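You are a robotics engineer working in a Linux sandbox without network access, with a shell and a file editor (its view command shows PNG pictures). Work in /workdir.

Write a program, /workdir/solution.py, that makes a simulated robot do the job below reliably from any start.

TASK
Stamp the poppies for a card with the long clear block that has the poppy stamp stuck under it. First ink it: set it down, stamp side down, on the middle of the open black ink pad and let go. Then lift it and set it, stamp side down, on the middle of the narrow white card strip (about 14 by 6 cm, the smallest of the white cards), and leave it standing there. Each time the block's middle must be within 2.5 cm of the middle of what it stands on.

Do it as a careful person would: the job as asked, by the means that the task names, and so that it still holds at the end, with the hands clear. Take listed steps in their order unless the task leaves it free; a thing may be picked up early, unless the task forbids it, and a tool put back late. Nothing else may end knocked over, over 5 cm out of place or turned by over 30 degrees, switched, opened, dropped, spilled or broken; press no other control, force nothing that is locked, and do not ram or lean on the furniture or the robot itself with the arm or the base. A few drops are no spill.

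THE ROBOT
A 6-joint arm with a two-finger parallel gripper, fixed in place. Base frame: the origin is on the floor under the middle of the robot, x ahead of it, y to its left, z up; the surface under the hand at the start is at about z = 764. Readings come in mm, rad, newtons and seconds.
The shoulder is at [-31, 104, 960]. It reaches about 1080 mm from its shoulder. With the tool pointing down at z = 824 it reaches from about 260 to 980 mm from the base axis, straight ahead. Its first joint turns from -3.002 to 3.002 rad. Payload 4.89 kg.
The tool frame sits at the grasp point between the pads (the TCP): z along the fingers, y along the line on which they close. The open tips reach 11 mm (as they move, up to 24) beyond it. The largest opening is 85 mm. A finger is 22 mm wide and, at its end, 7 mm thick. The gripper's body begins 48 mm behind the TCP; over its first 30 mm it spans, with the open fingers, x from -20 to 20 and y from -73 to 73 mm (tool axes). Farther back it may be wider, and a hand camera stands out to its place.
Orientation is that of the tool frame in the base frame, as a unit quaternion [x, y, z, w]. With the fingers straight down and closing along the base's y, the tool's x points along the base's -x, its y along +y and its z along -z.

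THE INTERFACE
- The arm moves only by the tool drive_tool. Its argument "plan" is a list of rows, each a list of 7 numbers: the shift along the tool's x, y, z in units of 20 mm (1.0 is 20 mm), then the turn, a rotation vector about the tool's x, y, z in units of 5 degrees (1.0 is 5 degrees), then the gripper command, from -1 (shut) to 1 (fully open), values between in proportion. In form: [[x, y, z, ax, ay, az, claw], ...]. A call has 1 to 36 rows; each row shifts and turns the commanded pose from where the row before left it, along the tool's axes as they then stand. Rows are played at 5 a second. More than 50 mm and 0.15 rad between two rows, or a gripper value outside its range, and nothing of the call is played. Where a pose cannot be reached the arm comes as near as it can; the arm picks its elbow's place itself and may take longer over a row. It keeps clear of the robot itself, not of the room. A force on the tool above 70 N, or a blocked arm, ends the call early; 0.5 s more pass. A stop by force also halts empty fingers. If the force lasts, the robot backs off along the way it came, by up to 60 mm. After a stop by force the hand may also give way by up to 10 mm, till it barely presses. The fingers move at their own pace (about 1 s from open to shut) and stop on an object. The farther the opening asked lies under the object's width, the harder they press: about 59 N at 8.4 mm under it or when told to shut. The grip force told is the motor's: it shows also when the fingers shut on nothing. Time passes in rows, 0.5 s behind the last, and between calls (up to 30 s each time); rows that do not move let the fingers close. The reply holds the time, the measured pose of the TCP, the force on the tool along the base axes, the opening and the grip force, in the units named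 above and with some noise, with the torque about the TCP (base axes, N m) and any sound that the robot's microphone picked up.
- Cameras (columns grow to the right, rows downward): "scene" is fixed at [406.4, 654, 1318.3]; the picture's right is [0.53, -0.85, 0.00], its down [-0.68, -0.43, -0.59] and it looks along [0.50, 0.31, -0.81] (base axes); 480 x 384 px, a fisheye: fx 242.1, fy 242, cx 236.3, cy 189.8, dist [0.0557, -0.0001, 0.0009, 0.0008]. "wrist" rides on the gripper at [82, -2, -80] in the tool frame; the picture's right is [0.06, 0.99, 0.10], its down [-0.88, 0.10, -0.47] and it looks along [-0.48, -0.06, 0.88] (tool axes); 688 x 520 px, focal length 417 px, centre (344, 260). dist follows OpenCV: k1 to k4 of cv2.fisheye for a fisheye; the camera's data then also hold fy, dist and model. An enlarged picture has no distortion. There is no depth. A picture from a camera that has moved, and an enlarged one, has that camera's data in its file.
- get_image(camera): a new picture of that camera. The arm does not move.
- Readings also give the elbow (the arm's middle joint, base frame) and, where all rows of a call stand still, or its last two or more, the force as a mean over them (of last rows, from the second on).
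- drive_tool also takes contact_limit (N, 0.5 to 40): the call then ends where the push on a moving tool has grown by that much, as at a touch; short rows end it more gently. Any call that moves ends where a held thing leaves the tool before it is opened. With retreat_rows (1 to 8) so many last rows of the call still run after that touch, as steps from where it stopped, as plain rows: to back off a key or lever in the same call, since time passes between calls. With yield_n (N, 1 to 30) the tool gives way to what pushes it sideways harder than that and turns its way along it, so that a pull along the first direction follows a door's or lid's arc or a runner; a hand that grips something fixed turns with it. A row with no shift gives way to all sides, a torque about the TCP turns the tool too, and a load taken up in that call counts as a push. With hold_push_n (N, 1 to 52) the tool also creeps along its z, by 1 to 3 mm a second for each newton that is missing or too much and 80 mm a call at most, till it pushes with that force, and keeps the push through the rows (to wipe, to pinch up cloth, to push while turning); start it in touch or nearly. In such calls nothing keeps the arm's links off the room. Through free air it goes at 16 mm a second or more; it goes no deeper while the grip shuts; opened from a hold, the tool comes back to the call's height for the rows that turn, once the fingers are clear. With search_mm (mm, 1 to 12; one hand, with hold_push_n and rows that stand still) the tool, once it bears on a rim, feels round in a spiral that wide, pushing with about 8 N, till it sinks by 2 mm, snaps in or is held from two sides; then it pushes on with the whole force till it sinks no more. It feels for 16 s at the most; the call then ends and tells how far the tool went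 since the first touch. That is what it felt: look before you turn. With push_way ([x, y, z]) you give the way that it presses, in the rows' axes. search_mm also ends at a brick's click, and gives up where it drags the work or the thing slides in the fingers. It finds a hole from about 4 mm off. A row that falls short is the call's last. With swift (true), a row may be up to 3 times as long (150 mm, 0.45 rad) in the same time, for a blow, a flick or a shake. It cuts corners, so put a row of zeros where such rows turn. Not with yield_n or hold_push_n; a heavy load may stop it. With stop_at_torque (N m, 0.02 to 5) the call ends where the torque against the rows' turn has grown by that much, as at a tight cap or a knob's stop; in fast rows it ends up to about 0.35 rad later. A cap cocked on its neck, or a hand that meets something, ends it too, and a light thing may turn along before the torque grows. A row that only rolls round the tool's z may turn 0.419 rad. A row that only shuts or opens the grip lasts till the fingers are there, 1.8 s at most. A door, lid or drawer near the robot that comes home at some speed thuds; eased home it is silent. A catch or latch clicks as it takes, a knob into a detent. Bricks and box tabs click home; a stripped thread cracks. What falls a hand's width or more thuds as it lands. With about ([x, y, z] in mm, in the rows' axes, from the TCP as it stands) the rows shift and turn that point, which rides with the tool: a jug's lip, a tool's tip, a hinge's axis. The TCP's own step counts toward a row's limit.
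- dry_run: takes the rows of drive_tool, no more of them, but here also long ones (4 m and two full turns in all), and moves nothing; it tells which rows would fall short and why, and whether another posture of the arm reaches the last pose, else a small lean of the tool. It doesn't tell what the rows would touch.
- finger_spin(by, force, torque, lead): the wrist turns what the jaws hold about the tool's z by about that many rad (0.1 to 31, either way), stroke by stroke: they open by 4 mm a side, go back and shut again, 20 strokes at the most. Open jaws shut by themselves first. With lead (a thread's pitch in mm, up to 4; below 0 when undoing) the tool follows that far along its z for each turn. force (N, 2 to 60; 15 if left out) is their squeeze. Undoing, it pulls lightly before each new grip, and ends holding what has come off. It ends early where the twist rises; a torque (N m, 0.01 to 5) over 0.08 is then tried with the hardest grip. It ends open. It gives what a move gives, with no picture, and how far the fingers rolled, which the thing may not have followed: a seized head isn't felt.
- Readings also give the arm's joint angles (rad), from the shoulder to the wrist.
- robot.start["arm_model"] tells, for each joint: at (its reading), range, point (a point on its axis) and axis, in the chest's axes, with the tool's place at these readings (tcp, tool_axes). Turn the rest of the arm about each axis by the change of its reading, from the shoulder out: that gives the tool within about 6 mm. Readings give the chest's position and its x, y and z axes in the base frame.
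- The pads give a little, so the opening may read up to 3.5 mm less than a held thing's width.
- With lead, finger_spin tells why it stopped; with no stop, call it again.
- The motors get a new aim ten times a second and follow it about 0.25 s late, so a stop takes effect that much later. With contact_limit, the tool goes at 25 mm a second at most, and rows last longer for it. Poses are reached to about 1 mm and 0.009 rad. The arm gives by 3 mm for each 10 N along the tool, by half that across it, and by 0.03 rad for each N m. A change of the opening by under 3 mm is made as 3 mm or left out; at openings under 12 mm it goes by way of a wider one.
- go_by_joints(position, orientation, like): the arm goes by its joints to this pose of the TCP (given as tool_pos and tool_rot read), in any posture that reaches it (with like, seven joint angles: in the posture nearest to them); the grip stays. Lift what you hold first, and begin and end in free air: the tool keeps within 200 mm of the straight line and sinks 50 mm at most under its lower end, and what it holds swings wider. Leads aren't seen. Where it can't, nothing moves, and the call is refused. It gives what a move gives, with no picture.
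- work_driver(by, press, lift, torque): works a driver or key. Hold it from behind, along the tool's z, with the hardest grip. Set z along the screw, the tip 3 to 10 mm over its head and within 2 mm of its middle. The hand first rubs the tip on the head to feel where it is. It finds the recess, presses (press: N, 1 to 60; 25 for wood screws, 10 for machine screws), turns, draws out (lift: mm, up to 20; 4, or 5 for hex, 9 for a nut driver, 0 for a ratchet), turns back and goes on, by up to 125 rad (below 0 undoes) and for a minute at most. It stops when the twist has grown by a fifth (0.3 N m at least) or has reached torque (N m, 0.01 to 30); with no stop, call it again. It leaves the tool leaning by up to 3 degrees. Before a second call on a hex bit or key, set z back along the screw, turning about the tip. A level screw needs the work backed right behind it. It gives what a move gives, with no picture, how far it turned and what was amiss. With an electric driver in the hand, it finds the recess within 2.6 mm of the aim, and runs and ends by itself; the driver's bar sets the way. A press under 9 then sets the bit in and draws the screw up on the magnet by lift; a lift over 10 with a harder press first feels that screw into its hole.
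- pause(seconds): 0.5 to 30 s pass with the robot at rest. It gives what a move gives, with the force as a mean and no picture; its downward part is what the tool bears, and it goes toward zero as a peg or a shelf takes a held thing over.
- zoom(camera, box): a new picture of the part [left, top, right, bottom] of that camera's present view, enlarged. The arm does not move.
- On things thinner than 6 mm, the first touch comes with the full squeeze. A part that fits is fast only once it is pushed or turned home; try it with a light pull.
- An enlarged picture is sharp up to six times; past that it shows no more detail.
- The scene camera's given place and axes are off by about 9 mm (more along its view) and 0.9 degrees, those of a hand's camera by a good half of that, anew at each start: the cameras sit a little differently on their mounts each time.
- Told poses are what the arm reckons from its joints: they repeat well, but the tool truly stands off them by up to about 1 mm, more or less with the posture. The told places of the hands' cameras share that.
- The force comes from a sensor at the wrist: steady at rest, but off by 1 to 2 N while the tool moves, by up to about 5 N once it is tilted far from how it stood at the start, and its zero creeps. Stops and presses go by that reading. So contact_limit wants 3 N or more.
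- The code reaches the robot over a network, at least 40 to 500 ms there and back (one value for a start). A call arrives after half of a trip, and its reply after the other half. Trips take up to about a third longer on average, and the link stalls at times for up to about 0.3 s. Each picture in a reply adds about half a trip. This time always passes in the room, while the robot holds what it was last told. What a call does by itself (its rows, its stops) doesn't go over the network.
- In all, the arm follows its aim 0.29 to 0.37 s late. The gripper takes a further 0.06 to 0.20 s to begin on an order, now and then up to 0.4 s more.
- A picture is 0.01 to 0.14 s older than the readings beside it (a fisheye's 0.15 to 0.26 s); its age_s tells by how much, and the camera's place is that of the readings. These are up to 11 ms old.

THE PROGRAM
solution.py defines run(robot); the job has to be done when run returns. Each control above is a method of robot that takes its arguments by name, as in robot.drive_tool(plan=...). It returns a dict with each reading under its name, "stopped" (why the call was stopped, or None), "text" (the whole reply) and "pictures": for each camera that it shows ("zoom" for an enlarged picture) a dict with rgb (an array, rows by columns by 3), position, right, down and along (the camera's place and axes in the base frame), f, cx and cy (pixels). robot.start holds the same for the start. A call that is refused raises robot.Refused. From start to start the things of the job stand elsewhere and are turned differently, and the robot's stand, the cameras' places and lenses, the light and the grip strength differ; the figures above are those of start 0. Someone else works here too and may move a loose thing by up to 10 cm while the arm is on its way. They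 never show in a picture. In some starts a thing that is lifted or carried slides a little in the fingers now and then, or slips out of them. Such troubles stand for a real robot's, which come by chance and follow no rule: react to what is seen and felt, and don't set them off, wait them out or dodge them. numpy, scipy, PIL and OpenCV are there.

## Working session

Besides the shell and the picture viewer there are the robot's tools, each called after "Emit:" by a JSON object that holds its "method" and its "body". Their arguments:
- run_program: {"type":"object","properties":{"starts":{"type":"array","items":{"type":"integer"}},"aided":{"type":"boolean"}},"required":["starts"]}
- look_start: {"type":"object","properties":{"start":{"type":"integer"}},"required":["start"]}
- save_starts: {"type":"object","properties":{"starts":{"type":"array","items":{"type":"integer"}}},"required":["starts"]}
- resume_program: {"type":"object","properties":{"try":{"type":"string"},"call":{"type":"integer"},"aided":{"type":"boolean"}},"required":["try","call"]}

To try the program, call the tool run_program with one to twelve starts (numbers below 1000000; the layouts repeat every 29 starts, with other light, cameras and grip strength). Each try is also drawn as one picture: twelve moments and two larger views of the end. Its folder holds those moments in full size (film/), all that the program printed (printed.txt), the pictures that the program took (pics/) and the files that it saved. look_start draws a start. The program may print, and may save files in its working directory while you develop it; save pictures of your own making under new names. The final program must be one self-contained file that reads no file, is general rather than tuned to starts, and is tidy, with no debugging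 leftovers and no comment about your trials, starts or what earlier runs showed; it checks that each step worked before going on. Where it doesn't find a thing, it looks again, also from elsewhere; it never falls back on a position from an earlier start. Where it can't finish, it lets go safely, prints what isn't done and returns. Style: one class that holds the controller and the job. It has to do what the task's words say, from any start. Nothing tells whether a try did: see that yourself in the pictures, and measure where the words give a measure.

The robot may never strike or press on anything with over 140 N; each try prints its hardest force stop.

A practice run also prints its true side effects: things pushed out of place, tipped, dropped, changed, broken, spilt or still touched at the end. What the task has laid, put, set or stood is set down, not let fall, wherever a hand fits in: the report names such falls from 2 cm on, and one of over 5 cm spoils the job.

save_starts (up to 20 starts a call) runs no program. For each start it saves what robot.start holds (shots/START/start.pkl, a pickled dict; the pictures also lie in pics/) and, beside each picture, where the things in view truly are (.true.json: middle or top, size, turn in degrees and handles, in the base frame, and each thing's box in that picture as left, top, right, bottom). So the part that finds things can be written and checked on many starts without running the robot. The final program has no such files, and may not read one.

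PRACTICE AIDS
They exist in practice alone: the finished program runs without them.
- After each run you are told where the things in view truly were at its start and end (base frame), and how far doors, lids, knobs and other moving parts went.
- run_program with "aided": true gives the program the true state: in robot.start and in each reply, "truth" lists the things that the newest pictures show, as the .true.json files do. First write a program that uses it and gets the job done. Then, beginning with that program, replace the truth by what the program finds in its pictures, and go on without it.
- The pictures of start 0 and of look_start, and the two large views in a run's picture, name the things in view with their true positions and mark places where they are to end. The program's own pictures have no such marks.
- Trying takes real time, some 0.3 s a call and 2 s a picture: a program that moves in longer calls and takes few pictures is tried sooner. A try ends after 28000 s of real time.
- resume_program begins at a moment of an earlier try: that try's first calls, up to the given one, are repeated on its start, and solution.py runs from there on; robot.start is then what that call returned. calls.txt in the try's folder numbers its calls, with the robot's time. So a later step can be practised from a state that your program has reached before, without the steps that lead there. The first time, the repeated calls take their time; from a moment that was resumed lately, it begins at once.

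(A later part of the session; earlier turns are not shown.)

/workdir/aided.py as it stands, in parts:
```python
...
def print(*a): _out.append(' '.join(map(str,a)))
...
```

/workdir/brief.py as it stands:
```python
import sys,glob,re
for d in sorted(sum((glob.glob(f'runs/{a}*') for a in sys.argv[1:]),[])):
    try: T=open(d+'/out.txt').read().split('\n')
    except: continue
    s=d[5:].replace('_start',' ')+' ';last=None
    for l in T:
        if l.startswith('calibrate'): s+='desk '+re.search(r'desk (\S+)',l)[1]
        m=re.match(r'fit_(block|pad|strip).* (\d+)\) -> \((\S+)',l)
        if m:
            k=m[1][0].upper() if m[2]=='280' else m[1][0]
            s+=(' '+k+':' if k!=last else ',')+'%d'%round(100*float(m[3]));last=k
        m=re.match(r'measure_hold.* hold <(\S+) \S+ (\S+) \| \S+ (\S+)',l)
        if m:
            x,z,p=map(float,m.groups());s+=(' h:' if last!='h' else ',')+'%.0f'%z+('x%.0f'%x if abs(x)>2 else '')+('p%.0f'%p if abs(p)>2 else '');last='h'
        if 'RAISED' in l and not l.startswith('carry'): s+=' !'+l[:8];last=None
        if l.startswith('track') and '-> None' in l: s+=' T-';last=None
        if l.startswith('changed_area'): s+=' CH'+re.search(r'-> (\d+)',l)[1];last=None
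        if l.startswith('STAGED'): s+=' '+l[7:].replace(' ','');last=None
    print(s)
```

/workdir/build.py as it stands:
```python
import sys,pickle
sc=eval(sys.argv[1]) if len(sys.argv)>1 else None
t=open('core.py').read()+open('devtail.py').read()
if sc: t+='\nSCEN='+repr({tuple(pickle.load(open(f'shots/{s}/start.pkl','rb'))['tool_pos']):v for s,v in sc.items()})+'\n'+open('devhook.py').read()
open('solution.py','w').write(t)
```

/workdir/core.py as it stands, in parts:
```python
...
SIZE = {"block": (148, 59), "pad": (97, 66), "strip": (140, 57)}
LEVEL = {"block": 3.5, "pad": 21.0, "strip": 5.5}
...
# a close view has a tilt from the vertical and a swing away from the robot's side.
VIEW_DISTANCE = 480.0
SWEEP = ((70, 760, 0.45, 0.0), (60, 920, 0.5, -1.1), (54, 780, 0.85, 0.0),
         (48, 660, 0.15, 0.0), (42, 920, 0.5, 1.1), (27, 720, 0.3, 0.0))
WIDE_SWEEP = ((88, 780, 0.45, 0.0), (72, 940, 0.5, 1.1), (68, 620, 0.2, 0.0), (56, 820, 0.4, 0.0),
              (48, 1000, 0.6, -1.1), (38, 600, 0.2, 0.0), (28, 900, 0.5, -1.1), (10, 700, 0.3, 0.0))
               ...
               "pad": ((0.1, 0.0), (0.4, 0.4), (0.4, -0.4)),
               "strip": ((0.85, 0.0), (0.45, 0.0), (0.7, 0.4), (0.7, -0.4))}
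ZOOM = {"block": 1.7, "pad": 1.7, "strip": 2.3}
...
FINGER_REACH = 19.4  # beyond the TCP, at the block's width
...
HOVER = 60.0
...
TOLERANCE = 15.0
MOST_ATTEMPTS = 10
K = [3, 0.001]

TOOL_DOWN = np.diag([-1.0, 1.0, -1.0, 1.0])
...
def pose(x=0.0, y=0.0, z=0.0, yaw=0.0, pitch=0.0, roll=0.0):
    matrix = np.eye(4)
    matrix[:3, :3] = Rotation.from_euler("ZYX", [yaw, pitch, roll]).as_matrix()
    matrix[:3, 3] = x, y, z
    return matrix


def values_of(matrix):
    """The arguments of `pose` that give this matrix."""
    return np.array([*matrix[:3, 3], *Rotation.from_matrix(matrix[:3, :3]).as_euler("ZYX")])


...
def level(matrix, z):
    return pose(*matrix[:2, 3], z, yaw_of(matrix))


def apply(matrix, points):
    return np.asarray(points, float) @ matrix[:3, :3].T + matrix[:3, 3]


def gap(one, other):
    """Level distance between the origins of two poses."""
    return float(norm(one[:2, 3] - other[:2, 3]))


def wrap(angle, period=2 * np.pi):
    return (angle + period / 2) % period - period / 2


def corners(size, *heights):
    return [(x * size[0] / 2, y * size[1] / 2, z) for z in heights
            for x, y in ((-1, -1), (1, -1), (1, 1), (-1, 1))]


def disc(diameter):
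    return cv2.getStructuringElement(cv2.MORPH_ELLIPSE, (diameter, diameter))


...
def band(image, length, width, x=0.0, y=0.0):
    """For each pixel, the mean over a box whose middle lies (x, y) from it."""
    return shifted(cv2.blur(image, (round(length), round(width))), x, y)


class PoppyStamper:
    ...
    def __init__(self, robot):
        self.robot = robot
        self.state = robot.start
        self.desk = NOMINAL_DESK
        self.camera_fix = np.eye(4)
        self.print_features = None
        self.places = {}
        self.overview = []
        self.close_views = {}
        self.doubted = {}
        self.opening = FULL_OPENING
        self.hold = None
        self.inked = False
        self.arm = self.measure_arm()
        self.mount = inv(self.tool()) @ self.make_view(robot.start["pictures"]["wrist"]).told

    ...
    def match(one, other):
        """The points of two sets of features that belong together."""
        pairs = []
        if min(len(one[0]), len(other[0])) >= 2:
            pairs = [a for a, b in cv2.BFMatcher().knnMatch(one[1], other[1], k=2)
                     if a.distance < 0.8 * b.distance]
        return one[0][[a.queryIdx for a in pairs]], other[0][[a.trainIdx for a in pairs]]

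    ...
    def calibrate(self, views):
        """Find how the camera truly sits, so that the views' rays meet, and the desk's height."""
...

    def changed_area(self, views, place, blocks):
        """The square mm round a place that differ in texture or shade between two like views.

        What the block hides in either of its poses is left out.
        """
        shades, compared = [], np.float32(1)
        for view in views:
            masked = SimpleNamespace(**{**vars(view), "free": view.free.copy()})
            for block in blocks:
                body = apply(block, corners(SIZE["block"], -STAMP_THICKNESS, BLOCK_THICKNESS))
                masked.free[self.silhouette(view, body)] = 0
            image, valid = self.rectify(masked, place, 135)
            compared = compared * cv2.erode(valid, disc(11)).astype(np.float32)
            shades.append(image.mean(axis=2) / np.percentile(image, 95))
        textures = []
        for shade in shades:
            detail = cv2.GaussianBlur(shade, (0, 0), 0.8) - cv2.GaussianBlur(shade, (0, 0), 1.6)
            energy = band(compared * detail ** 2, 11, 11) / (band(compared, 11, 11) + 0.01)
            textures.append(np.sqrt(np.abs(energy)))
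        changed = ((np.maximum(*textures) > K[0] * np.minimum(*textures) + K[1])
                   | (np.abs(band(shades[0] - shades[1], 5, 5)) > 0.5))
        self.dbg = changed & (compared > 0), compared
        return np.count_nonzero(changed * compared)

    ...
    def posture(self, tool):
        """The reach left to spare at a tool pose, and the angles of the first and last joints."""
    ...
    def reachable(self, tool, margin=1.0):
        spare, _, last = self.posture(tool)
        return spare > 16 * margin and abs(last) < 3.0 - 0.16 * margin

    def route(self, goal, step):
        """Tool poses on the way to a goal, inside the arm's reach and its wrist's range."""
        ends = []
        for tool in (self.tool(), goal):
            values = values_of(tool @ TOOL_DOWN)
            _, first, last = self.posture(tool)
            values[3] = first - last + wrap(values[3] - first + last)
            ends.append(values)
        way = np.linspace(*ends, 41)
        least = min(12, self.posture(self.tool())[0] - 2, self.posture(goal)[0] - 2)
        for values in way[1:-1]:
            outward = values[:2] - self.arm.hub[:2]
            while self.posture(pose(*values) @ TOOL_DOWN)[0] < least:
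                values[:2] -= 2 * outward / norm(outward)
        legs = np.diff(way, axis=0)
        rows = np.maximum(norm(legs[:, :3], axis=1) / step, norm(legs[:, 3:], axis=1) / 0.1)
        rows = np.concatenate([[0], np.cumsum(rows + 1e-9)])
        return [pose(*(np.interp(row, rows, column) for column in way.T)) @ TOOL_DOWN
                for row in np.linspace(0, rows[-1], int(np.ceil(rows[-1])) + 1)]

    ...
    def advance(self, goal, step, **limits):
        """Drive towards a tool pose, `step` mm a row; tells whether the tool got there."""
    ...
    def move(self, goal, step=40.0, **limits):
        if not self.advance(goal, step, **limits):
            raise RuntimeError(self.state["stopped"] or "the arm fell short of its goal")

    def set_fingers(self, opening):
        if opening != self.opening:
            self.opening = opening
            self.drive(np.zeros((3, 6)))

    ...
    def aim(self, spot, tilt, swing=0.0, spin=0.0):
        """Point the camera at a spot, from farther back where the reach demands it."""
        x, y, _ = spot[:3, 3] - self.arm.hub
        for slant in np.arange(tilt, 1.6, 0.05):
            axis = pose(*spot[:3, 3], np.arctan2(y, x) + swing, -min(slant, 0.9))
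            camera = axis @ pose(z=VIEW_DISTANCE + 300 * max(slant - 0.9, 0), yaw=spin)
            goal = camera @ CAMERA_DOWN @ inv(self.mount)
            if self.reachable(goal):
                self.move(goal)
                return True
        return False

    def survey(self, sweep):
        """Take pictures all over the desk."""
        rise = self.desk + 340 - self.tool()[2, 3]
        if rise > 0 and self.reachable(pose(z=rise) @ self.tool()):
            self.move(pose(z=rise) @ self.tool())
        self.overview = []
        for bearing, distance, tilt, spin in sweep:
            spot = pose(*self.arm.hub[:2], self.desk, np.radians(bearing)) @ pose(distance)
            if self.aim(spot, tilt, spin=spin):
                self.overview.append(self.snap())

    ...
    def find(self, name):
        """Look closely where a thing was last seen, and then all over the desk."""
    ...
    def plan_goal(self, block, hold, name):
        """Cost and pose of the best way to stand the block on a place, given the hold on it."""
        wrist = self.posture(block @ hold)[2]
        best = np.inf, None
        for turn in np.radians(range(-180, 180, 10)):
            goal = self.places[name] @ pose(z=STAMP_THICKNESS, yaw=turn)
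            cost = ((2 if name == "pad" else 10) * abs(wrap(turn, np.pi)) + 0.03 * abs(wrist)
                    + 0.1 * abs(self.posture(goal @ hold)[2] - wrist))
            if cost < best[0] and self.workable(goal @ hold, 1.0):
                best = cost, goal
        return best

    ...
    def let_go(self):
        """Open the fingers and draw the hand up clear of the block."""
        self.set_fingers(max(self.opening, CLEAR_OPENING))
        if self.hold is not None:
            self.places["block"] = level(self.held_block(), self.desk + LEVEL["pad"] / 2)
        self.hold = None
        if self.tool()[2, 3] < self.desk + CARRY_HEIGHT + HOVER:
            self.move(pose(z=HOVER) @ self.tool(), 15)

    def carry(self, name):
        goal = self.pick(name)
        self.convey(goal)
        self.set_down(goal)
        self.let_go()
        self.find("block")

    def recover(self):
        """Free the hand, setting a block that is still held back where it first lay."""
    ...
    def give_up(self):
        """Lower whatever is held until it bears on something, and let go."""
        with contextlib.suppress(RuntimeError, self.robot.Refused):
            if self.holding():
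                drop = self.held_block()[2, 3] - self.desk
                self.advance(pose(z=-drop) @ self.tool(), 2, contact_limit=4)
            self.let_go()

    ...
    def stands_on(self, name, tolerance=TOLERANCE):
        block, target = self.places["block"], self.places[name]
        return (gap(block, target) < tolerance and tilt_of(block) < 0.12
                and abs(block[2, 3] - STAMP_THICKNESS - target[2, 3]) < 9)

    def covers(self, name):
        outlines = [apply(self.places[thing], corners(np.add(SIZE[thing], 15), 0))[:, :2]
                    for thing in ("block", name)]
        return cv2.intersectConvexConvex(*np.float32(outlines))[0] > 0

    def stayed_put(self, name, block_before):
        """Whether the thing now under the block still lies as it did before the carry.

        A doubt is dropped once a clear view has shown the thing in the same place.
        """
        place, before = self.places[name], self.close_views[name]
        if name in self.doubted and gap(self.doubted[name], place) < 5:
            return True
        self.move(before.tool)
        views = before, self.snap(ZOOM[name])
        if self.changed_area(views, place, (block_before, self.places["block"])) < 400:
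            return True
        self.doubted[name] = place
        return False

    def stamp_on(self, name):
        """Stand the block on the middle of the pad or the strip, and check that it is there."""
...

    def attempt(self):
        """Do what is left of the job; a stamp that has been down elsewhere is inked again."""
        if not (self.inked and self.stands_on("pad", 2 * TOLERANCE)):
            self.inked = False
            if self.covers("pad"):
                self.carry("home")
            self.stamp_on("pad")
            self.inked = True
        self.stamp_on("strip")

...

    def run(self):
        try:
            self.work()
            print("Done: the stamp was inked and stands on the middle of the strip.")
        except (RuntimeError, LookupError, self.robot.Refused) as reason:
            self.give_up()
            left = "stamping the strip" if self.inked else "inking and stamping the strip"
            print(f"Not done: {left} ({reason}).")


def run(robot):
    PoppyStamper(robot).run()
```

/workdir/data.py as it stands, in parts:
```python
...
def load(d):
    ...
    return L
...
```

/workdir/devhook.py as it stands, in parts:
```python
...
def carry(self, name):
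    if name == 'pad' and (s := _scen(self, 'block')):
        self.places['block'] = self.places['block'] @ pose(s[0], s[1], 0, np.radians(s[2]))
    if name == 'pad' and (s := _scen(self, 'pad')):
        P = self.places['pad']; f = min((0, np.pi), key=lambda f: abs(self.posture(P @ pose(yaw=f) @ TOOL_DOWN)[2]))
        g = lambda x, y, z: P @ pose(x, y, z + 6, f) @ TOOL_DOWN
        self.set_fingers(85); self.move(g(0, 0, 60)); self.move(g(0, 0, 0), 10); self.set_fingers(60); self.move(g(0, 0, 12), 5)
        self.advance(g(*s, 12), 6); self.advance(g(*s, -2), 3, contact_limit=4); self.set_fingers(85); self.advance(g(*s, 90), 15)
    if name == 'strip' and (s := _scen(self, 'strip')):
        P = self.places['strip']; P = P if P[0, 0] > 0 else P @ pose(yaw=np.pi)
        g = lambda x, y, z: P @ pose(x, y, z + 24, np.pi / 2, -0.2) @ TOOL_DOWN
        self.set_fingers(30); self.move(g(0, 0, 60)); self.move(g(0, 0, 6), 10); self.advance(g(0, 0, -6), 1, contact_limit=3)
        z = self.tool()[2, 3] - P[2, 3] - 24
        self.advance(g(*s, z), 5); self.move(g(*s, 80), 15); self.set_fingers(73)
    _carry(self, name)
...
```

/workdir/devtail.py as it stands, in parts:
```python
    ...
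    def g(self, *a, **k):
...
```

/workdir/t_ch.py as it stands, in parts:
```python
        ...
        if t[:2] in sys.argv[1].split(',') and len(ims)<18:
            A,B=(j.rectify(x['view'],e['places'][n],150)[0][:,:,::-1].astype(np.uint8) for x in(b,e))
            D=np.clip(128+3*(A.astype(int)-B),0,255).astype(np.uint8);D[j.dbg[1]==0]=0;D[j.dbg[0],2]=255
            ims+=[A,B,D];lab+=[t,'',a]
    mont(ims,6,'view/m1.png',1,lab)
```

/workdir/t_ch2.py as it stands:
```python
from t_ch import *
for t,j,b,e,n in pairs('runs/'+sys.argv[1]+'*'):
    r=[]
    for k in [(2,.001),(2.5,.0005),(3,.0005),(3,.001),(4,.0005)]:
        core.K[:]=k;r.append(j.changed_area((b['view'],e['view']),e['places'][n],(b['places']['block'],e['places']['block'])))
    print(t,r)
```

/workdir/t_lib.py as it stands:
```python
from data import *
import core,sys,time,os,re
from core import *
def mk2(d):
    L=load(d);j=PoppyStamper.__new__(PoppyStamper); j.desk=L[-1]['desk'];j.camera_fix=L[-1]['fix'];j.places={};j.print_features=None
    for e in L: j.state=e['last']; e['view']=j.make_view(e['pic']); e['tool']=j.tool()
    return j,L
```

View /workdir/view/m1.png

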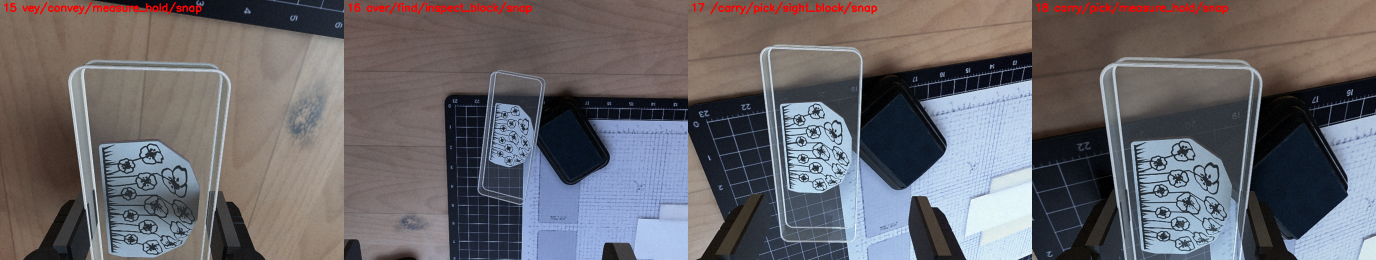

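```bash
cd /workdir && sed -i "s/\[n\],150)/[n],135)/; s/mont(ims,6,'view\/m1.png',1,lab)/mont(ims,6,'view\/m1.png',1.15,lab)/" t_ch.py && sed -i 's/print(t,r)/print(t,*r)/' t_ch2.py && python t_ch.py 10,7s >/dev/null
```

```text
(no output)
```

View /workdir/view/m1.png

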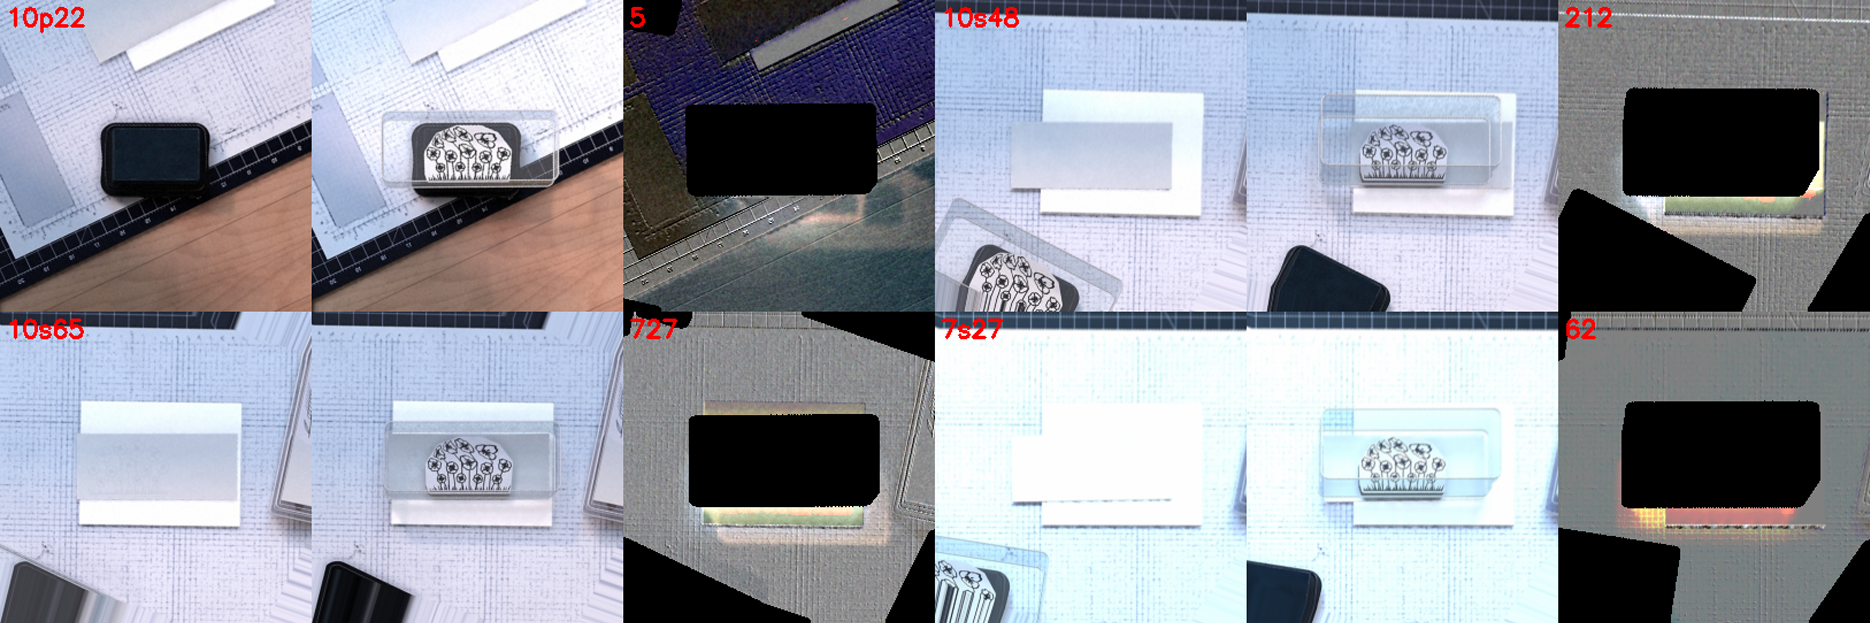

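```bash
cd /workdir && python - <<'E'
s=open('core.py').read()
def sub(a,b):
    global s
    assert s.count(a)==1,(a,s.count(a)); s=s.replace(a,b)
sub("(np.maximum(*textures) > K[0] * np.minimum(*textures) + K[1])","(textures[0] > K[0] * textures[1] + K[1])")
sub("(np.abs(band(shades[0] - shades[1], 5, 5)) > 0.5)","(band(shades[0] - shades[1], 5, 5) > 0.55)")
sub("((0.85, 0.0), (0.45, 0.0), (0.7, 0.4)","((0.45, 0.0), (0.85, 0.0), (0.7, 0.4)")
sub('self.places["block"])) < 400','self.places["block"])) < 200')
open('core.py','w').write(s)
E
python t_ch2.py 010 | tr '\n' ';'; python build.py "{20:[('pad',36,0)],15:[('pad',0,-18),('strip',0,40)],14:[('drop','pad',0,38,0)],18:[('pad',60,30),('strip',40,0)]}"
```

```text
10p22 681 248 26 5 0;10s48 0 0 0 0 0;10s65 0 0 0 0 0;12p28 0 0 0 0 0;12s50 0 0 0 0 0;14p30 0 0 0 0 0;14s57 0 0 0 0 0;17p31 17 0 0 0 0;17s53 823 787 742 725 700;17s70 0 0 0 0 0;19p19 322 218 40 18 0;19s41 52 39 11 2 0;7p19 11 0 0 0 0;7s27 0 0 0 0 0;9p20 11 0 0 0 0;9s44 0 0 0 0 0;
```

Emit:
{"method": "run_program", "body": {"starts": [14,15,18,20]}}

```text
start 14: the program ran to its end; ended at 203 s after 86 calls; force stops 0; side effects: none; picture: runs/011_start14/film.png
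truly, at the start (base frame, mm): long acrylic block middle [698.0, 402.0, 781.0], turned -38.0 degrees; black ink pad middle [513.0, 553.0, 781.0], turned -10.0 degrees; white card strip middle [487.0, 759.0, 774.0], its own corners [[418.0, 789.0, 775.0], [516.0, 689.0, 774.0], [557.0, 729.0, 774.0], [459.0, 829.0, 775.0]], 100% lying open
truly, at the end (base frame, mm): long acrylic block middle [487.0, 760.0, 785.0], turned 134.0 degrees; black ink pad middle [512.0, 553.0, 781.0], turned -10.0 degrees; white card strip middle [487.0, 759.0, 774.0], its own corners [[418.0, 789.0, 775.0], [516.0, 689.0, 774.0], [557.0, 729.0, 774.0], [459.0, 829.0, 775.0]], 100% lying open; grid paper middle [474.0, 749.0, 772.0], its own corners [[222.0, 800.0, 772.0], [530.0, 498.0, 772.0], [726.0, 697.0, 772.0], [418.0, 1000.0, 772.0]], 100% lying open; poppy field cling stamp middle [487.0, 761.0, 775.0], turned -46.0 degrees; folded white card base middle [470.0, 779.0, 773.0], its own corners [[384.0, 791.0, 774.0], [483.0, 693.0, 774.0], [483.0, 693.0, 773.0], [384.0, 791.0, 773.0]], 52% lying open; black cutting mat middle [521.0, 790.0, 770.0], turned -45.0 degrees; dragonfly cling stamp middle [374.0, 861.0, 776.0], turned -34.0 degrees
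truly, parts that move: stamp cleaner spray trigger turns from 0 (shut) to 20 (open) degrees: -0 at the start, -0 to -0 on the way, -0 at the end; poppy stamp case lid turns from 0 (shut) to 184 (open) degrees: -0 at the start, -0 to -0 on the way, -0 at the end
Setback: stopped in row 7: the held thing left the tool; the commanded pose is now the measured one
Done: the stamp was inked and stands on the middle of the strip.

start 15: the program ran to its end; ended at 286 s after 135 calls; force stops 0; side effects: none; picture: runs/011_start15/film.png
truly, at the start (base frame, mm): long acrylic block middle [574.0, 397.0, 777.0], turned -35.0 degrees; black ink pad middle [456.0, 652.0, 777.0], turned -59.0 degrees; white card strip middle [343.0, 741.0, 770.0], its own corners [[272.0, 767.0, 771.0], [375.0, 673.0, 770.0], [414.0, 715.0, 770.0], [311.0, 809.0, 771.0]], 100% lying open; poppy field cling stamp middle [575.0, 395.0, 767.0], turned 145.0 degrees; black ink pad lid middle [673.0, 558.0, 771.0], turned -48.0 degrees; grid paper middle [331.0, 730.0, 768.0], its own corners [[76.0, 767.0, 768.0], [401.0, 483.0, 768.0], [585.0, 693.0, 768.0], [260.0, 977.0, 768.0]], 100% lying open; stamp scrub pad middle [717.0, 271.0, 772.0], turned -29.0 degrees; folded white card base middle [324.0, 760.0, 769.0], its own corners [[238.0, 768.0, 770.0], [343.0, 675.0, 770.0], [343.0, 675.0, 769.0], [238.0, 768.0, 769.0]], 52% lying open; black cutting mat middle [375.0, 774.0, 766.0], turned -41.0 degrees
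truly, at the end (base frame, mm): long acrylic block middle [367.0, 764.0, 781.0], turned -36.0 degrees; black ink pad middle [459.0, 650.0, 777.0], turned -58.0 degrees; white card strip middle [366.0, 767.0, 770.0], its own corners [[293.0, 785.0, 770.0], [405.0, 702.0, 770.0], [439.0, 748.0, 771.0], [327.0, 831.0, 771.0]], 100% lying open; grid paper middle [331.0, 730.0, 768.0], its own corners [[76.0, 767.0, 768.0], [401.0, 483.0, 768.0], [585.0, 693.0, 768.0], [260.0, 977.0, 768.0]], 100% lying open; folded white card base middle [328.0, 763.0, 769.0], its own corners [[241.0, 768.0, 770.0], [349.0, 679.0, 770.0], [349.0, 679.0, 769.0], [241.0, 767.0, 769.0]], 53% lying open; poppy field cling stamp middle [367.0, 762.0, 771.0], turned 144.0 degrees; black cutting mat middle [375.0, 774.0, 766.0], turned -41.0 degrees; dragonfly cling stamp middle [223.0, 837.0, 772.0], turned -30.0 degrees
truly, parts that move: stamp cleaner spray trigger turns from 0 (shut) to 20 (open) degrees: -0 at the start, -0 to -0 on the way, -0 at the end; poppy stamp case lid turns from 0 (shut) to 184 (open) degrees: -0 at the start, -0 to -0 on the way, -0 at the end
Setback: the strip has been moved
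Done: the stamp was inked and stands on the middle of the strip.

start 18: the program ran to its end; ended at 354 s after 166 calls; force stops 0; side effects: none; picture: runs/011_start18/film.png
truly, at the start (base frame, mm): long acrylic block middle [669.0, 321.0, 775.0], turned -33.0 degrees; black ink pad middle [573.0, 563.0, 776.0], turned 146.0 degrees; white card strip middle [424.0, 654.0, 769.0], its own corners [[352.0, 677.0, 769.0], [459.0, 588.0, 769.0], [496.0, 631.0, 769.0], [388.0, 721.0, 770.0]], 100% lying open; poppy field cling stamp middle [670.0, 318.0, 766.0], turned 147.0 degrees; black ink pad lid middle [755.0, 492.0, 770.0], turned -38.0 degrees; grid paper middle [412.0, 643.0, 767.0], its own corners [[156.0, 669.0, 767.0], [493.0, 399.0, 767.0], [667.0, 617.0, 767.0], [331.0, 887.0, 767.0]], 100% lying open; folded white card base middle [404.0, 672.0, 768.0], its own corners [[317.0, 676.0, 769.0], [426.0, 589.0, 769.0], [426.0, 589.0, 767.0], [317.0, 676.0, 767.0]], 52% lying open; black cutting mat middle [454.0, 689.0, 765.0], turned -39.0 degrees; stamp scrub pad middle [825.0, 206.0, 771.0], turned 2.0 degrees; sponge middle [877.0, 353.0, 780.0]
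truly, at the end (base frame, mm): long acrylic block middle [453.0, 631.0, 780.0], turned 141.0 degrees; black ink pad middle [571.0, 582.0, 776.0], turned 163.0 degrees; white card strip middle [453.0, 629.0, 768.0], its own corners [[381.0, 650.0, 769.0], [490.0, 564.0, 768.0], [526.0, 609.0, 768.0], [416.0, 695.0, 769.0]], 100% lying open; grid paper middle [412.0, 643.0, 767.0], its own corners [[156.0, 669.0, 767.0], [493.0, 399.0, 767.0], [667.0, 617.0, 767.0], [331.0, 887.0, 767.0]], 100% lying open; poppy field cling stamp middle [453.0, 632.0, 770.0], turned -39.0 degrees; folded white card base middle [404.0, 673.0, 768.0], its own corners [[317.0, 677.0, 769.0], [426.0, 589.0, 769.0], [426.0, 589.0, 767.0], [317.0, 676.0, 767.0]], 52% lying open; black cutting mat middle [454.0, 689.0, 765.0], turned -39.0 degrees; dragonfly cling stamp middle [300.0, 745.0, 771.0], turned -28.0 degrees
truly, parts that move: poppy stamp case lid turns from 0 (shut) to 184 (open) degrees: -0 at the start, -0 to -0 on the way, -0 at the end
Setback: stopped in row 5: the held thing left the tool; the commanded pose is now the measured one
Setback: stopped in row 5: the held thing left the tool; the commanded pose is now the measured one
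Setback: the strip has been moved
Done: the stamp was inked and stands on the middle of the strip.

start 20: the program ran to its end; ended at 197 s after 78 calls; force stops 0; side effects: none; picture: runs/011_start20/film.png
truly, at the start (base frame, mm): long acrylic block middle [660.0, 419.0, 776.0], turned -36.0 degrees; black ink pad middle [469.0, 580.0, 777.0], turned 10.0 degrees; white card strip middle [436.0, 767.0, 770.0], its own corners [[366.0, 795.0, 770.0], [467.0, 699.0, 770.0], [507.0, 740.0, 770.0], [405.0, 836.0, 771.0]], 100% lying open; poppy field cling stamp middle [660.0, 417.0, 767.0], turned 144.0 degrees; grid paper middle [423.0, 757.0, 768.0], its own corners [[170.0, 799.0, 768.0], [489.0, 508.0, 768.0], [677.0, 714.0, 768.0], [358.0, 1006.0, 768.0]], 100% lying open
truly, at the end (base frame, mm): long acrylic block middle [436.0, 767.0, 781.0], turned -43.0 degrees; black ink pad middle [470.0, 581.0, 777.0], turned 10.0 degrees; white card strip middle [436.0, 767.0, 769.0], its own corners [[366.0, 795.0, 770.0], [467.0, 699.0, 770.0], [506.0, 740.0, 770.0], [405.0, 836.0, 771.0]], 100% lying open; grid paper middle [423.0, 757.0, 768.0], its own corners [[170.0, 799.0, 768.0], [489.0, 508.0, 768.0], [677.0, 714.0, 768.0], [358.0, 1006.0, 768.0]], 100% lying open; poppy field cling stamp middle [436.0, 766.0, 771.0], turned 137.0 degrees; folded white card base middle [418.0, 787.0, 769.0], its own corners [[332.0, 796.0, 770.0], [435.0, 702.0, 770.0], [434.0, 702.0, 768.0], [332.0, 796.0, 768.0]], 52% lying open; black cutting mat middle [469.0, 800.0, 766.0], turned -42.0 degrees; dragonfly cling stamp middle [319.0, 866.0, 772.0], turned -31.0 degrees
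truly, parts that move: stamp cleaner spray trigger turns from 0 (shut) to 20 (open) degrees: -0 at the start, -0 to -0 on the way, -0 at the end; poppy stamp case lid turns from 0 (shut) to 184 (open) degrees: -0 at the start, -0 to -0 on the way, -0 at the end
Done: the stamp was inked and stands on the middle of the strip.
```

```bash
cd /workdir && python brief.py 011
```

```text
011 14 desk 769.1 s:90,85 P:91,72,76,88,81,66 p:88,84 B:13,15,15,31,27,33 b:33 p:87 h:19 ('drop','pad',0,38,0) h:19 p:87 h:19,19,19,19 CH0 s:90 h:18,18,19,19 CH0
011 15 desk 765.5 s:90,89 P:92,87,91,68,32,49 p:92,91 B:14,12,25,32,27,29 b:28 p:92 ('pad',0,-18) h:19,19,22,22 CH0 s:90 ('strip',0,40) h:18,18,18,18 CH1398 p:92 h:19,18,24,25 CH0 s:89,88 h:19,19,24,24 CH0
011 18 desk 764.5 s:97,95 P:56,80,84,90,90,91 p:92,91 B:17,11,13,39,13,36 b:34 p:93 ('pad',60,30) h:18,18 p:94,93 h:19 p:93 h:18,18,24,23 CH0 s:96 ('strip',40,0) h:19,19,19,17 CH777 p:93 h:18,19,19,18 CH0 s:95,94 h:19,20,24,23 CH53
011 20 desk 765.5 s:82,78 P:90,90,91,85,45,44 p:93,93 B:12,16,18,15,28,18 b:26 p:92 ('pad',36,0) h:20,20,25,24 CH0 s:83 h:20,20,19,19 CH0
```

```bash
cd /workdir && grep -h 'set_fingers(46' runs/011_start14/out.txt | head -2 | cut -c1-140; grep -h 'left the tool' runs/011*/out.txt | grep '^adv' | cut -c1-170; python - <<'E'
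s=open('core.py').read()
def rep(a,b,new):
    global s
    i=s.index(a);k=s.index(b,i) if b else len(s);s=s[:i]+new+s[k:]
def sub(a,b):
    global s
    assert s.count(a)==1,(a,s.count(a)); s=s.replace(a,b)
sub("K = [3, 0.001]\n","")
rep("    def changed_area","        shades, compared",'''    def covered_area(self, views, place, blocks):
        """The square mm round a place that went plain or black between two like views.

        That is ground onto which a card or the pad has come. What the block
        hides in either of its poses is left out.
        """
''')
rep("        changed = ((textures[0]","    # ---",'''        plain = textures[0] > 3 * textures[1] + 0.001
        black = band(shades[0] - shades[1], 5, 5) > 0.55
        return np.count_nonzero((plain | black) * compared)

''')
s=s.replace("changed_area","covered_area")
sub('''def disc(diameter):''','''def overlap(block, place, size):
    """Whether the block lies over, or close by, a rectangle of this size at a place."""
    outlines = [apply(matrix, corners(np.add(extent, 18), 0))[:, :2]
                for matrix, extent in ((block, SIZE["block"]), (place, size))]
    return cv2.intersectConvexConvex(*np.float32(outlines))[0] > 0


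def disc(diameter):''')
rep("    def covers","    def stayed_put","")
sub('if self.covers("pad"):','if overlap(self.places["block"], self.places["pad"], SIZE["pad"]):')
sub('''            cost = ((2 if name == "pad" else 10) * abs(wrap(turn, np.pi)) + 0.03 * abs(wrist)
                    + 0.1 * abs(self.posture(goal @ hold)[2] - wrist))
''','''            askew = abs(wrap(turn, np.pi))
            cost = 0.03 * abs(wrist) + 0.1 * abs(self.posture(goal @ hold)[2] - wrist)
            if name == "pad":
                cost += 2 * askew + 2 * overlap(goal, self.places["strip"], SIZE["strip"])
            else:
                cost += 10 * askew
''')
rep("    def route","        legs = np.diff",'''    def drawn_in(self, tool, spare):
        """The tool pose, shifted towards the robot until so much reach is left to spare."""
        outward = tool[:2, 3] - self.arm.hub[:2]
        for shift in range(0, 300, 2):
            nearer = pose(*(-shift * outward / norm(outward))) @ tool
            if self.posture(nearer)[0] >= spare:
                break
        return nearer

    def route(self, goal, step):
        """Tool poses on the way to a goal, inside the arm's reach and its wrist's range."""
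        ends, least = [], 12.0
        for tool in (self.tool(), goal):
            values = values_of(tool @ TOOL_DOWN)
            spare, first, last = self.posture(tool)
            values[3] = first - last + wrap(values[3] - first + last)
            ends.append(values)
            least = min(least, spare - 2)
        way = np.linspace(*ends, 41)
        for values in way[1:-1]:
            values[:3] = self.drawn_in(pose(*values) @ TOOL_DOWN, least)[:3, 3]
''')
sub('''    def set_fingers''','''    def rise_to(self, height):
        """Raise the tool to at least this height above the desk."""
        rise = self.desk + height - self.tool()[2, 3]
        if rise > 0:
            self.move(self.drawn_in(pose(z=rise) @ self.tool(), 4), 15)

    def set_fingers''')
rep("        rise = self.desk + 340","        self.overview = []\n        for","        self.rise_to(CLEAR_HEIGHT)\n")
rep("        if self.tool()[2, 3] < self.desk + CARRY","\n    def carry",'        self.rise_to(LEVEL["pad"] + FINGER_REACH + HOVER)\n')
sub("VIEW_DISTANCE = 480.0\n","VIEW_DISTANCE = 480.0\nCLEAR_HEIGHT = 320.0\nLEAST_RANGE = 400.0\n")
sub('''            if self.reachable(goal):
                self.move(goal)''','''            if self.reachable(goal) and gap(goal, pose(*self.arm.hub)) > LEAST_RANGE:
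                self.move(goal)''')
rep("    def attempt","    def run(self",'''    def take_stock(self):
        """Calibrate the camera on the desk and find the three things of the job."""
        for sweep in (SWEEP, WIDE_SWEEP):
            self.survey(sweep)
            if self.calibrate(self.overview):
                break
        else:
            raise LookupError("the desk was not found")
        for name in ("strip", "pad", "block"):
            self.find(name)
        self.places["home"] = level(self.places["block"], self.desk)

    def attempt(self):
        """Do what is left of the job; a stamp that has been down elsewhere is inked again."""
        if "home" in self.places:
            self.recover()
        else:
            self.take_stock()
        if not (self.inked and self.stands_on("pad", 2 * TOLERANCE)):
            self.inked = False
            if overlap(self.places["block"], self.places["pad"], SIZE["pad"]):
                self.carry("home")
            self.stamp_on("pad")
            self.inked = True
        self.stamp_on("strip")

''')
rep("    def run(self","\n\ndef run(robot",'''    def run(self):
        """Try until the job is done. A RuntimeError is a setback; a LookupError ends the job."""
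        for _ in range(MOST_ATTEMPTS):
            try:
                self.attempt()
            except (RuntimeError, self.robot.Refused) as setback:
                print(f"Setback: {setback}")
            except LookupError as missing:
                print(f"Giving up: {missing}")
                break
            else:
                print("Done: the stamp was inked and stands on the middle of the strip.")
                return
        self.give_up()
        print("Not done:", "standing the stamp on the strip." if self.inked
              else "inking the stamp, and standing it on the strip.")
''')
open('core.py','w').write(s)
h=open('devhook.py').read()
i=h.index("        g = lambda x, y, z: P @ pose(x, y, z + 6");k=h.index("    if name == 'strip'")
h=h[:i]+'''        g = lambda x, y, z: P @ pose(x, y, z + 2, f) @ TOOL_DOWN
        self.set_fingers(85); self.move(g(0, 0, 60)); self.move(g(0, 0, 0), 10); self.set_fingers(62); self.advance(g(0, 0, 2), 5)
        self.advance(g(*s, 2), 6); self.set_fingers(85); self.advance(g(*s, 90), 15)
'''+h[k:]
open('devhook.py','w').write(h)
E
sed -i 's/changed_area/covered_area/' devtail.py brief.py t_ch.py
cat >> brief.py <<'E'
E
python - <<'E'
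s=open('/workdir/brief.py').read()
s='''import json,glob,numpy as np
TR={}
for d in glob.glob('shots/*'):
    for f in glob.glob(d+'/pics/*.true.json'):
        j=json.load(open(f)); j=j if isinstance(j,list) else j.get('things',j)
        for t in j:
            if 'centre' in t: TR.setdefault(t['name'],{})[int(d[6:])%29]=np.array(t['centre'])
NM={'pad':'black ink pad','strip':'white card strip'}
'''+s.replace("    print(s)","""        m=re.match(r'track_block.* 140\\) -> <(\\S+) (\\S+)',l)
        if m: B=np.array([float(m[1]),float(m[2])])
        m=re.match(r'stands_on\\((pad|strip)\\)',l)
        if m: s+=' ON-%s=%.1f'%(m[1],np.linalg.norm(B-TR[NM[m[1]]][int(d.split('start')[1])%29][:2]));last=None
    print(s)""")
open('/workdir/brief.py','w').write(s)
E
python brief.py 009 | grep -o '^009 [0-9]*\|ON-[a-z]*=[0-9.]*' | tr '\n' ' '; python build.py "{20:[('pad',45,0)],15:[('pad',0,-20)],9:[('pad',0,60)],17:[('drop','pad',0,27,0)]}"; python -m pyflakes core.py 2>&1 | head
```

```text
set_fingers(46.00) -> None at <697.2 402.8 791.3 | -38.8 -0.0 -0.1> F[-0.3, 0.1, 0.9] w59.3 g95.9 t94.1  [0.0s]
set_fingers(46.00) -> None at <654.6 438.5 791.7 | -16.9 0.3 0.2> F[-1.1, 0.3, 1.1] w58.9 g95.9 t124.6  [0.0s]
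advance(<474.5 559.2 838.9 | 80.5 -0.0 0.0> 10) -> False at <643.0 440.9 839.0 | -9.5 -0.1 0.4> F[0.0, -0.1, -0.2] w46.4 g0.1 t102.5 stopped in row 7: the held thing left
advance(<571.4 563.0 834.0 | 55.5 0.0 0.0> 10) -> False at <654.9 357.6 833.7 | -19.6 -0.2 -0.4> F[-0.6, -0.1, -1.3] w46.2 g0.0 t118.9 stopped in row 5: the held thing le
advance(<658.7 341.5 834.3 | -29.7 -0.1 -0.1> 8) -> False at <659.0 341.7 821.3 | -29.7 -0.3 -0.1> F[-0.1, 0.2, -0.9] w46.2 g0.1 t146.2 stopped in row 5: the held thing l
009 10 ON-pad=1.4 ON-strip=0.9 009 11 ON-pad=3.0 ON-strip=3.5 009 12 ON-pad=1.0 ON-strip=1.1 009 13 ON-pad=1.8 ON-strip=2.5 009 14 ON-pad=2.3 ON-strip=1.4 009 15 ON-pad=3.0 ON-strip=5.2 009 17 ON-pad=0.7 ON-strip=1.5 009 18 ON-pad=3.3 ON-strip=2.3 009 19 ON-pad=2.0 ON-strip=0.3 009 20 ON-pad=0.7 ON-strip=1.6 009 7 ON-pad=34.0 ON-strip=1.4 009 9 ON-pad=1.7 ON-strip=1.9 
python3.13: No module named pyflakes
```

Emit:
{"method": "run_program", "body": {"starts": [9,15,17,20]}}

```text
start 9: the program ran to its end; ended at 273 s after 111 calls; force stops 0; side effects: pad black was pushed out of place; picture: runs/012_start9/film.png
truly, at the start (base frame, mm): long acrylic block middle [709.0, 380.0, 774.0], turned -44.0 degrees; black ink pad middle [601.0, 613.0, 775.0], turned -71.0 degrees; white card strip middle [536.0, 756.0, 768.0], its own corners [[470.0, 793.0, 768.0], [557.0, 684.0, 768.0], [602.0, 719.0, 768.0], [515.0, 829.0, 768.0]], 100% lying open; grid paper middle [522.0, 748.0, 766.0], its own corners [[276.0, 825.0, 766.0], [552.0, 492.0, 766.0], [767.0, 670.0, 766.0], [492.0, 1003.0, 766.0]], 100% lying open; folded white card base middle [520.0, 778.0, 767.0], its own corners [[436.0, 799.0, 767.0], [525.0, 692.0, 767.0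], [525.0, 692.0, 766.0], [436.0, 799.0, 766.0]], 52% lying open
truly, at the end (base frame, mm): long acrylic block middle [533.0, 769.0, 779.0], turned -52.0 degrees; black ink pad middle [582.0, 669.0, 775.0], turned -71.0 degrees; white card strip middle [532.0, 767.0, 767.0], its own corners [[467.0, 805.0, 768.0], [552.0, 694.0, 768.0], [598.0, 729.0, 768.0], [513.0, 840.0, 769.0]], 100% lying open; grid paper middle [522.0, 748.0, 766.0], its own corners [[276.0, 825.0, 766.0], [552.0, 492.0, 766.0], [767.0, 670.0, 766.0], [492.0, 1003.0, 766.0]], 100% lying open; poppy field cling stamp middle [532.0, 768.0, 769.0], turned 128.0 degrees; folded white card base middle [520.0, 778.0, 767.0], its own corners [[436.0, 799.0, 767.0], [525.0, 692.0, 768.0], [525.0, 692.0, 766.0], [436.0, 799.0, 766.0]], 52% lying open; black cutting mat middle [573.0, 784.0, 764.0], turned -50.0 degrees; dragonfly cling stamp middle [433.0, 870.0, 769.0], turned -39.0 degrees
truly, parts that move: stamp cleaner spray trigger turns from 0 (shut) to 20 (open) degrees: -0 at the start, -0 to -0 on the way, -0 at the end; poppy stamp case lid turns from 0 (shut) to 184 (open) degrees: -0 at the start, -0 to -0 on the way, -0 at the end
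Setback: the block did not come to rest where it should
Done: the stamp was inked and stands on the middle of the strip.

start 15: the program ran to its end; ended at 276 s after 123 calls; force stops 0; side effects: none; picture: runs/012_start15/film.png
truly, at the start (base frame, mm): long acrylic block middle [574.0, 397.0, 777.0], turned -35.0 degrees; black ink pad middle [456.0, 652.0, 777.0], turned -59.0 degrees; white card strip middle [343.0, 741.0, 770.0], its own corners [[272.0, 767.0, 771.0], [375.0, 673.0, 770.0], [414.0, 715.0, 770.0], [311.0, 809.0, 771.0]], 100% lying open; poppy field cling stamp middle [575.0, 395.0, 767.0], turned 145.0 degrees; black ink pad lid middle [673.0, 558.0, 771.0], turned -48.0 degrees; grid paper middle [331.0, 730.0, 768.0], its own corners [[76.0, 767.0, 768.0], [401.0, 483.0, 768.0], [585.0, 693.0, 768.0], [260.0, 977.0, 768.0]], 100% lying open; stamp scrub pad middle [717.0, 271.0, 772.0], turned -29.0 degrees; folded white card base middle [324.0, 760.0, 769.0], its own corners [[238.0, 768.0, 770.0], [343.0, 675.0, 770.0], [343.0, 675.0, 769.0], [238.0, 768.0, 769.0]], 52% lying open; black cutting mat middle [375.0, 774.0, 766.0], turned -41.0 degrees
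truly, at the end (base frame, mm): long acrylic block middle [342.0, 739.0, 781.0], turned -42.0 degrees; black ink pad middle [467.0, 633.0, 777.0], turned -59.0 degrees; white card strip middle [343.0, 741.0, 770.0], its own corners [[272.0, 767.0, 770.0], [375.0, 673.0, 770.0], [414.0, 715.0, 770.0], [311.0, 809.0, 771.0]], 100% lying open; poppy field cling stamp middle [342.0, 738.0, 771.0], turned 138.0 degrees; grid paper middle [330.0, 730.0, 768.0], its own corners [[76.0, 767.0, 768.0], [401.0, 483.0, 768.0], [585.0, 693.0, 768.0], [260.0, 978.0, 768.0]], 100% lying open; folded white card base middle [324.0, 760.0, 769.0], its own corners [[238.0, 768.0, 770.0], [343.0, 676.0, 770.0], [343.0, 675.0, 769.0], [238.0, 768.0, 769.0]], 52% lying open; black cutting mat middle [375.0, 774.0, 766.0], turned -41.0 degrees; dragonfly cling stamp middle [224.0, 837.0, 772.0], turned -30.0 degrees
truly, parts that move: stamp cleaner spray trigger turns from 0 (shut) to 20 (open) degrees: -0 at the start, -0 to -0 on the way, -0 at the end; poppy stamp case lid turns from 0 (shut) to 184 (open) degrees: -0 at the start, -0 to -0 on the way, -0 at the end
Setback: the pad has been moved
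Done: the stamp was inked and stands on the middle of the strip.

start 17: the program ran to its end; ended at 277 s after 111 calls; force stops 0; side effects: none; picture: runs/012_start17/film.png
truly, at the start (base frame, mm): long acrylic block middle [732.0, 255.0, 768.0], turned -44.0 degrees; black ink pad middle [523.0, 480.0, 769.0], turned -145.0 degrees; white card strip middle [560.0, 632.0, 762.0], its own corners [[494.0, 669.0, 762.0], [581.0, 559.0, 762.0], [626.0, 595.0, 762.0], [539.0, 704.0, 762.0]], 100% lying open; grid paper middle [546.0, 623.0, 760.0], its own corners [[301.0, 701.0, 760.0], [575.0, 368.0, 760.0], [791.0, 545.0, 760.0], [517.0, 879.0, 760.0]], 100% lying open; folded white card base middle [545.0, 654.0, 761.0], its own corners [[461.0, 675.0, 761.0], [549.0, 567.0, 761.0], [549.0, 567.0, 760.0], [461.0, 675.0, 760.0]], 52% lying open; dragonfly cling stamp middle [458.0, 746.0, 763.0], turned -40.0 degrees
truly, at the end (base frame, mm): long acrylic block middle [560.0, 631.0, 773.0], turned -52.0 degrees; black ink pad middle [525.0, 482.0, 769.0], turned -145.0 degrees; white card strip middle [560.0, 632.0, 761.0], its own corners [[494.0, 669.0, 762.0], [581.0, 559.0, 761.0], [626.0, 595.0, 762.0], [539.0, 704.0, 763.0]], 100% lying open; grid paper middle [546.0, 623.0, 760.0], its own corners [[301.0, 701.0, 760.0], [575.0, 368.0, 760.0], [791.0, 545.0, 760.0], [517.0, 879.0, 760.0]], 100% lying open; poppy field cling stamp middle [560.0, 630.0, 763.0], turned 128.0 degrees; folded white card base middle [545.0, 654.0, 761.0], its own corners [[461.0, 675.0, 761.0], [549.0, 567.0, 762.0], [549.0, 567.0, 760.0], [461.0, 675.0, 760.0]], 52% lying open; black cutting mat middle [597.0, 659.0, 758.0], turned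 -51.0 degrees; dragonfly cling stamp middle [458.0, 746.0, 763.0], turned -40.0 degrees; poppy stamp case lid middle [466.0, 819.0, 774.0], turned to -0.0 degrees (shut 0.0, open 184.0)
truly, parts that move: poppy stamp case lid turns from 0 (shut) to 184 (open) degrees: -0 at the start, -0 to -0 on the way, -0 at the end; stamp cleaner spray trigger turns from 0 (shut) to 20 (open) degrees: -0 at the start, -0 to -0 on the way, -0 at the end
Setback: staged drop
Setback: the block has been moved
Done: the stamp was inked and stands on the middle of the strip.

start 20: the program ran to its end; ended at 328 s after 135 calls; force stops 0; side effects: none; picture: runs/012_start20/film.png
truly, at the start (base frame, mm): long acrylic block middle [660.0, 419.0, 776.0], turned -36.0 degrees; black ink pad middle [469.0, 580.0, 777.0], turned 10.0 degrees; white card strip middle [436.0, 767.0, 770.0], its own corners [[366.0, 795.0, 770.0], [467.0, 699.0, 770.0], [507.0, 740.0, 770.0], [405.0, 836.0, 771.0]], 100% lying open; poppy field cling stamp middle [660.0, 417.0, 767.0], turned 144.0 degrees; grid paper middle [423.0, 757.0, 768.0], its own corners [[170.0, 799.0, 768.0], [489.0, 508.0, 768.0], [677.0, 714.0, 768.0], [358.0, 1006.0, 768.0]], 100% lying open
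truly, at the end (base frame, mm): long acrylic block middle [436.0, 767.0, 781.0], turned -44.0 degrees; black ink pad middle [460.0, 626.0, 777.0], turned 8.0 degrees; white card strip middle [436.0, 767.0, 769.0], its own corners [[366.0, 795.0, 770.0], [467.0, 699.0, 770.0], [507.0, 740.0, 770.0], [405.0, 836.0, 771.0]], 100% lying open; grid paper middle [423.0, 757.0, 768.0], its own corners [[170.0, 799.0, 768.0], [489.0, 508.0, 768.0], [677.0, 714.0, 768.0], [358.0, 1006.0, 768.0]], 100% lying open; poppy field cling stamp middle [435.0, 765.0, 771.0], turned 136.0 degrees; folded white card base middle [418.0, 787.0, 769.0], its own corners [[332.0, 796.0, 770.0], [435.0, 702.0, 770.0], [435.0, 702.0, 768.0], [332.0, 796.0, 768.0]], 52% lying open; black cutting mat middle [469.0, 800.0, 766.0], turned -42.0 degrees; dragonfly cling stamp middle [319.0, 866.0, 772.0], turned -32.0 degrees
truly, parts that move: stamp cleaner spray trigger turns from 0 (shut) to 20 (open) degrees: -0 at the start, -0 to -0 on the way, -0 at the end; poppy stamp case lid turns from 0 (shut) to 184 (open) degrees: -0 at the start, -0 to -0 on the way, -0 at the end
Setback: the block is not on the middle of the pad
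Setback: stopped in row 11: the held thing left the tool; the commanded pose is now the measured one
Done: the stamp was inked and stands on the middle of the strip.
```

```bash
cd /workdir && python brief.py 012
```

```text
012 15 desk 765.3 s:89,89 P:92,87,91,67,32,50 p:92,91 B:15,12,26,32,27,30 b:27 p:92 ('pad',0,-20) h:19,19,19,20 ON-pad=3.7 CH1318 h:19,19,19,19 p:92,92 h:18,18,24,23 ON-pad=22.1 CH0 s:89 h:19,20,22,26 ON-strip=3.4 CH0
012 17 desk 757.2 s:91,93 P:41,39,88,88,85,88 p:88,85 B:13,17,18,13,11,35 b:32 p:87 h:19 ('drop','pad',0,27,0) h:19,19 T- h:27,27,27,27 p:87 h:19,19,19,19 ON-pad=2.1 CH0 s:93 h:19,19,19,19 ON-strip=1.4 CH0
012 20 desk 765.4 s:84,78 P:90,90,92,89,47,43 p:92,92 B:13,16,17,16,28,18 b:26 p:93 ('pad',45,0) h:18,18,18,18 ON-pad=1.9 h:23,24,19,19,24,24 p:92,93 h:18,19,18,19 ON-pad=46.0 CH0 s:81 h:18,19,24,24 ON-strip=1.6 CH0
012 9 desk 762.8 s:88,87 P:50,68,90,92,89,41 p:93,93 B:14,15,11,33,29,35 b:32 p:93 ('pad',0,60) h:19,19,19,19,19,19,19 p:93,92 h:19,19,19,19 ON-pad=57.0 CH0 s:91,87 h:20p10,20p10,20p10,20p10 ON-strip=12.5 CH0
```

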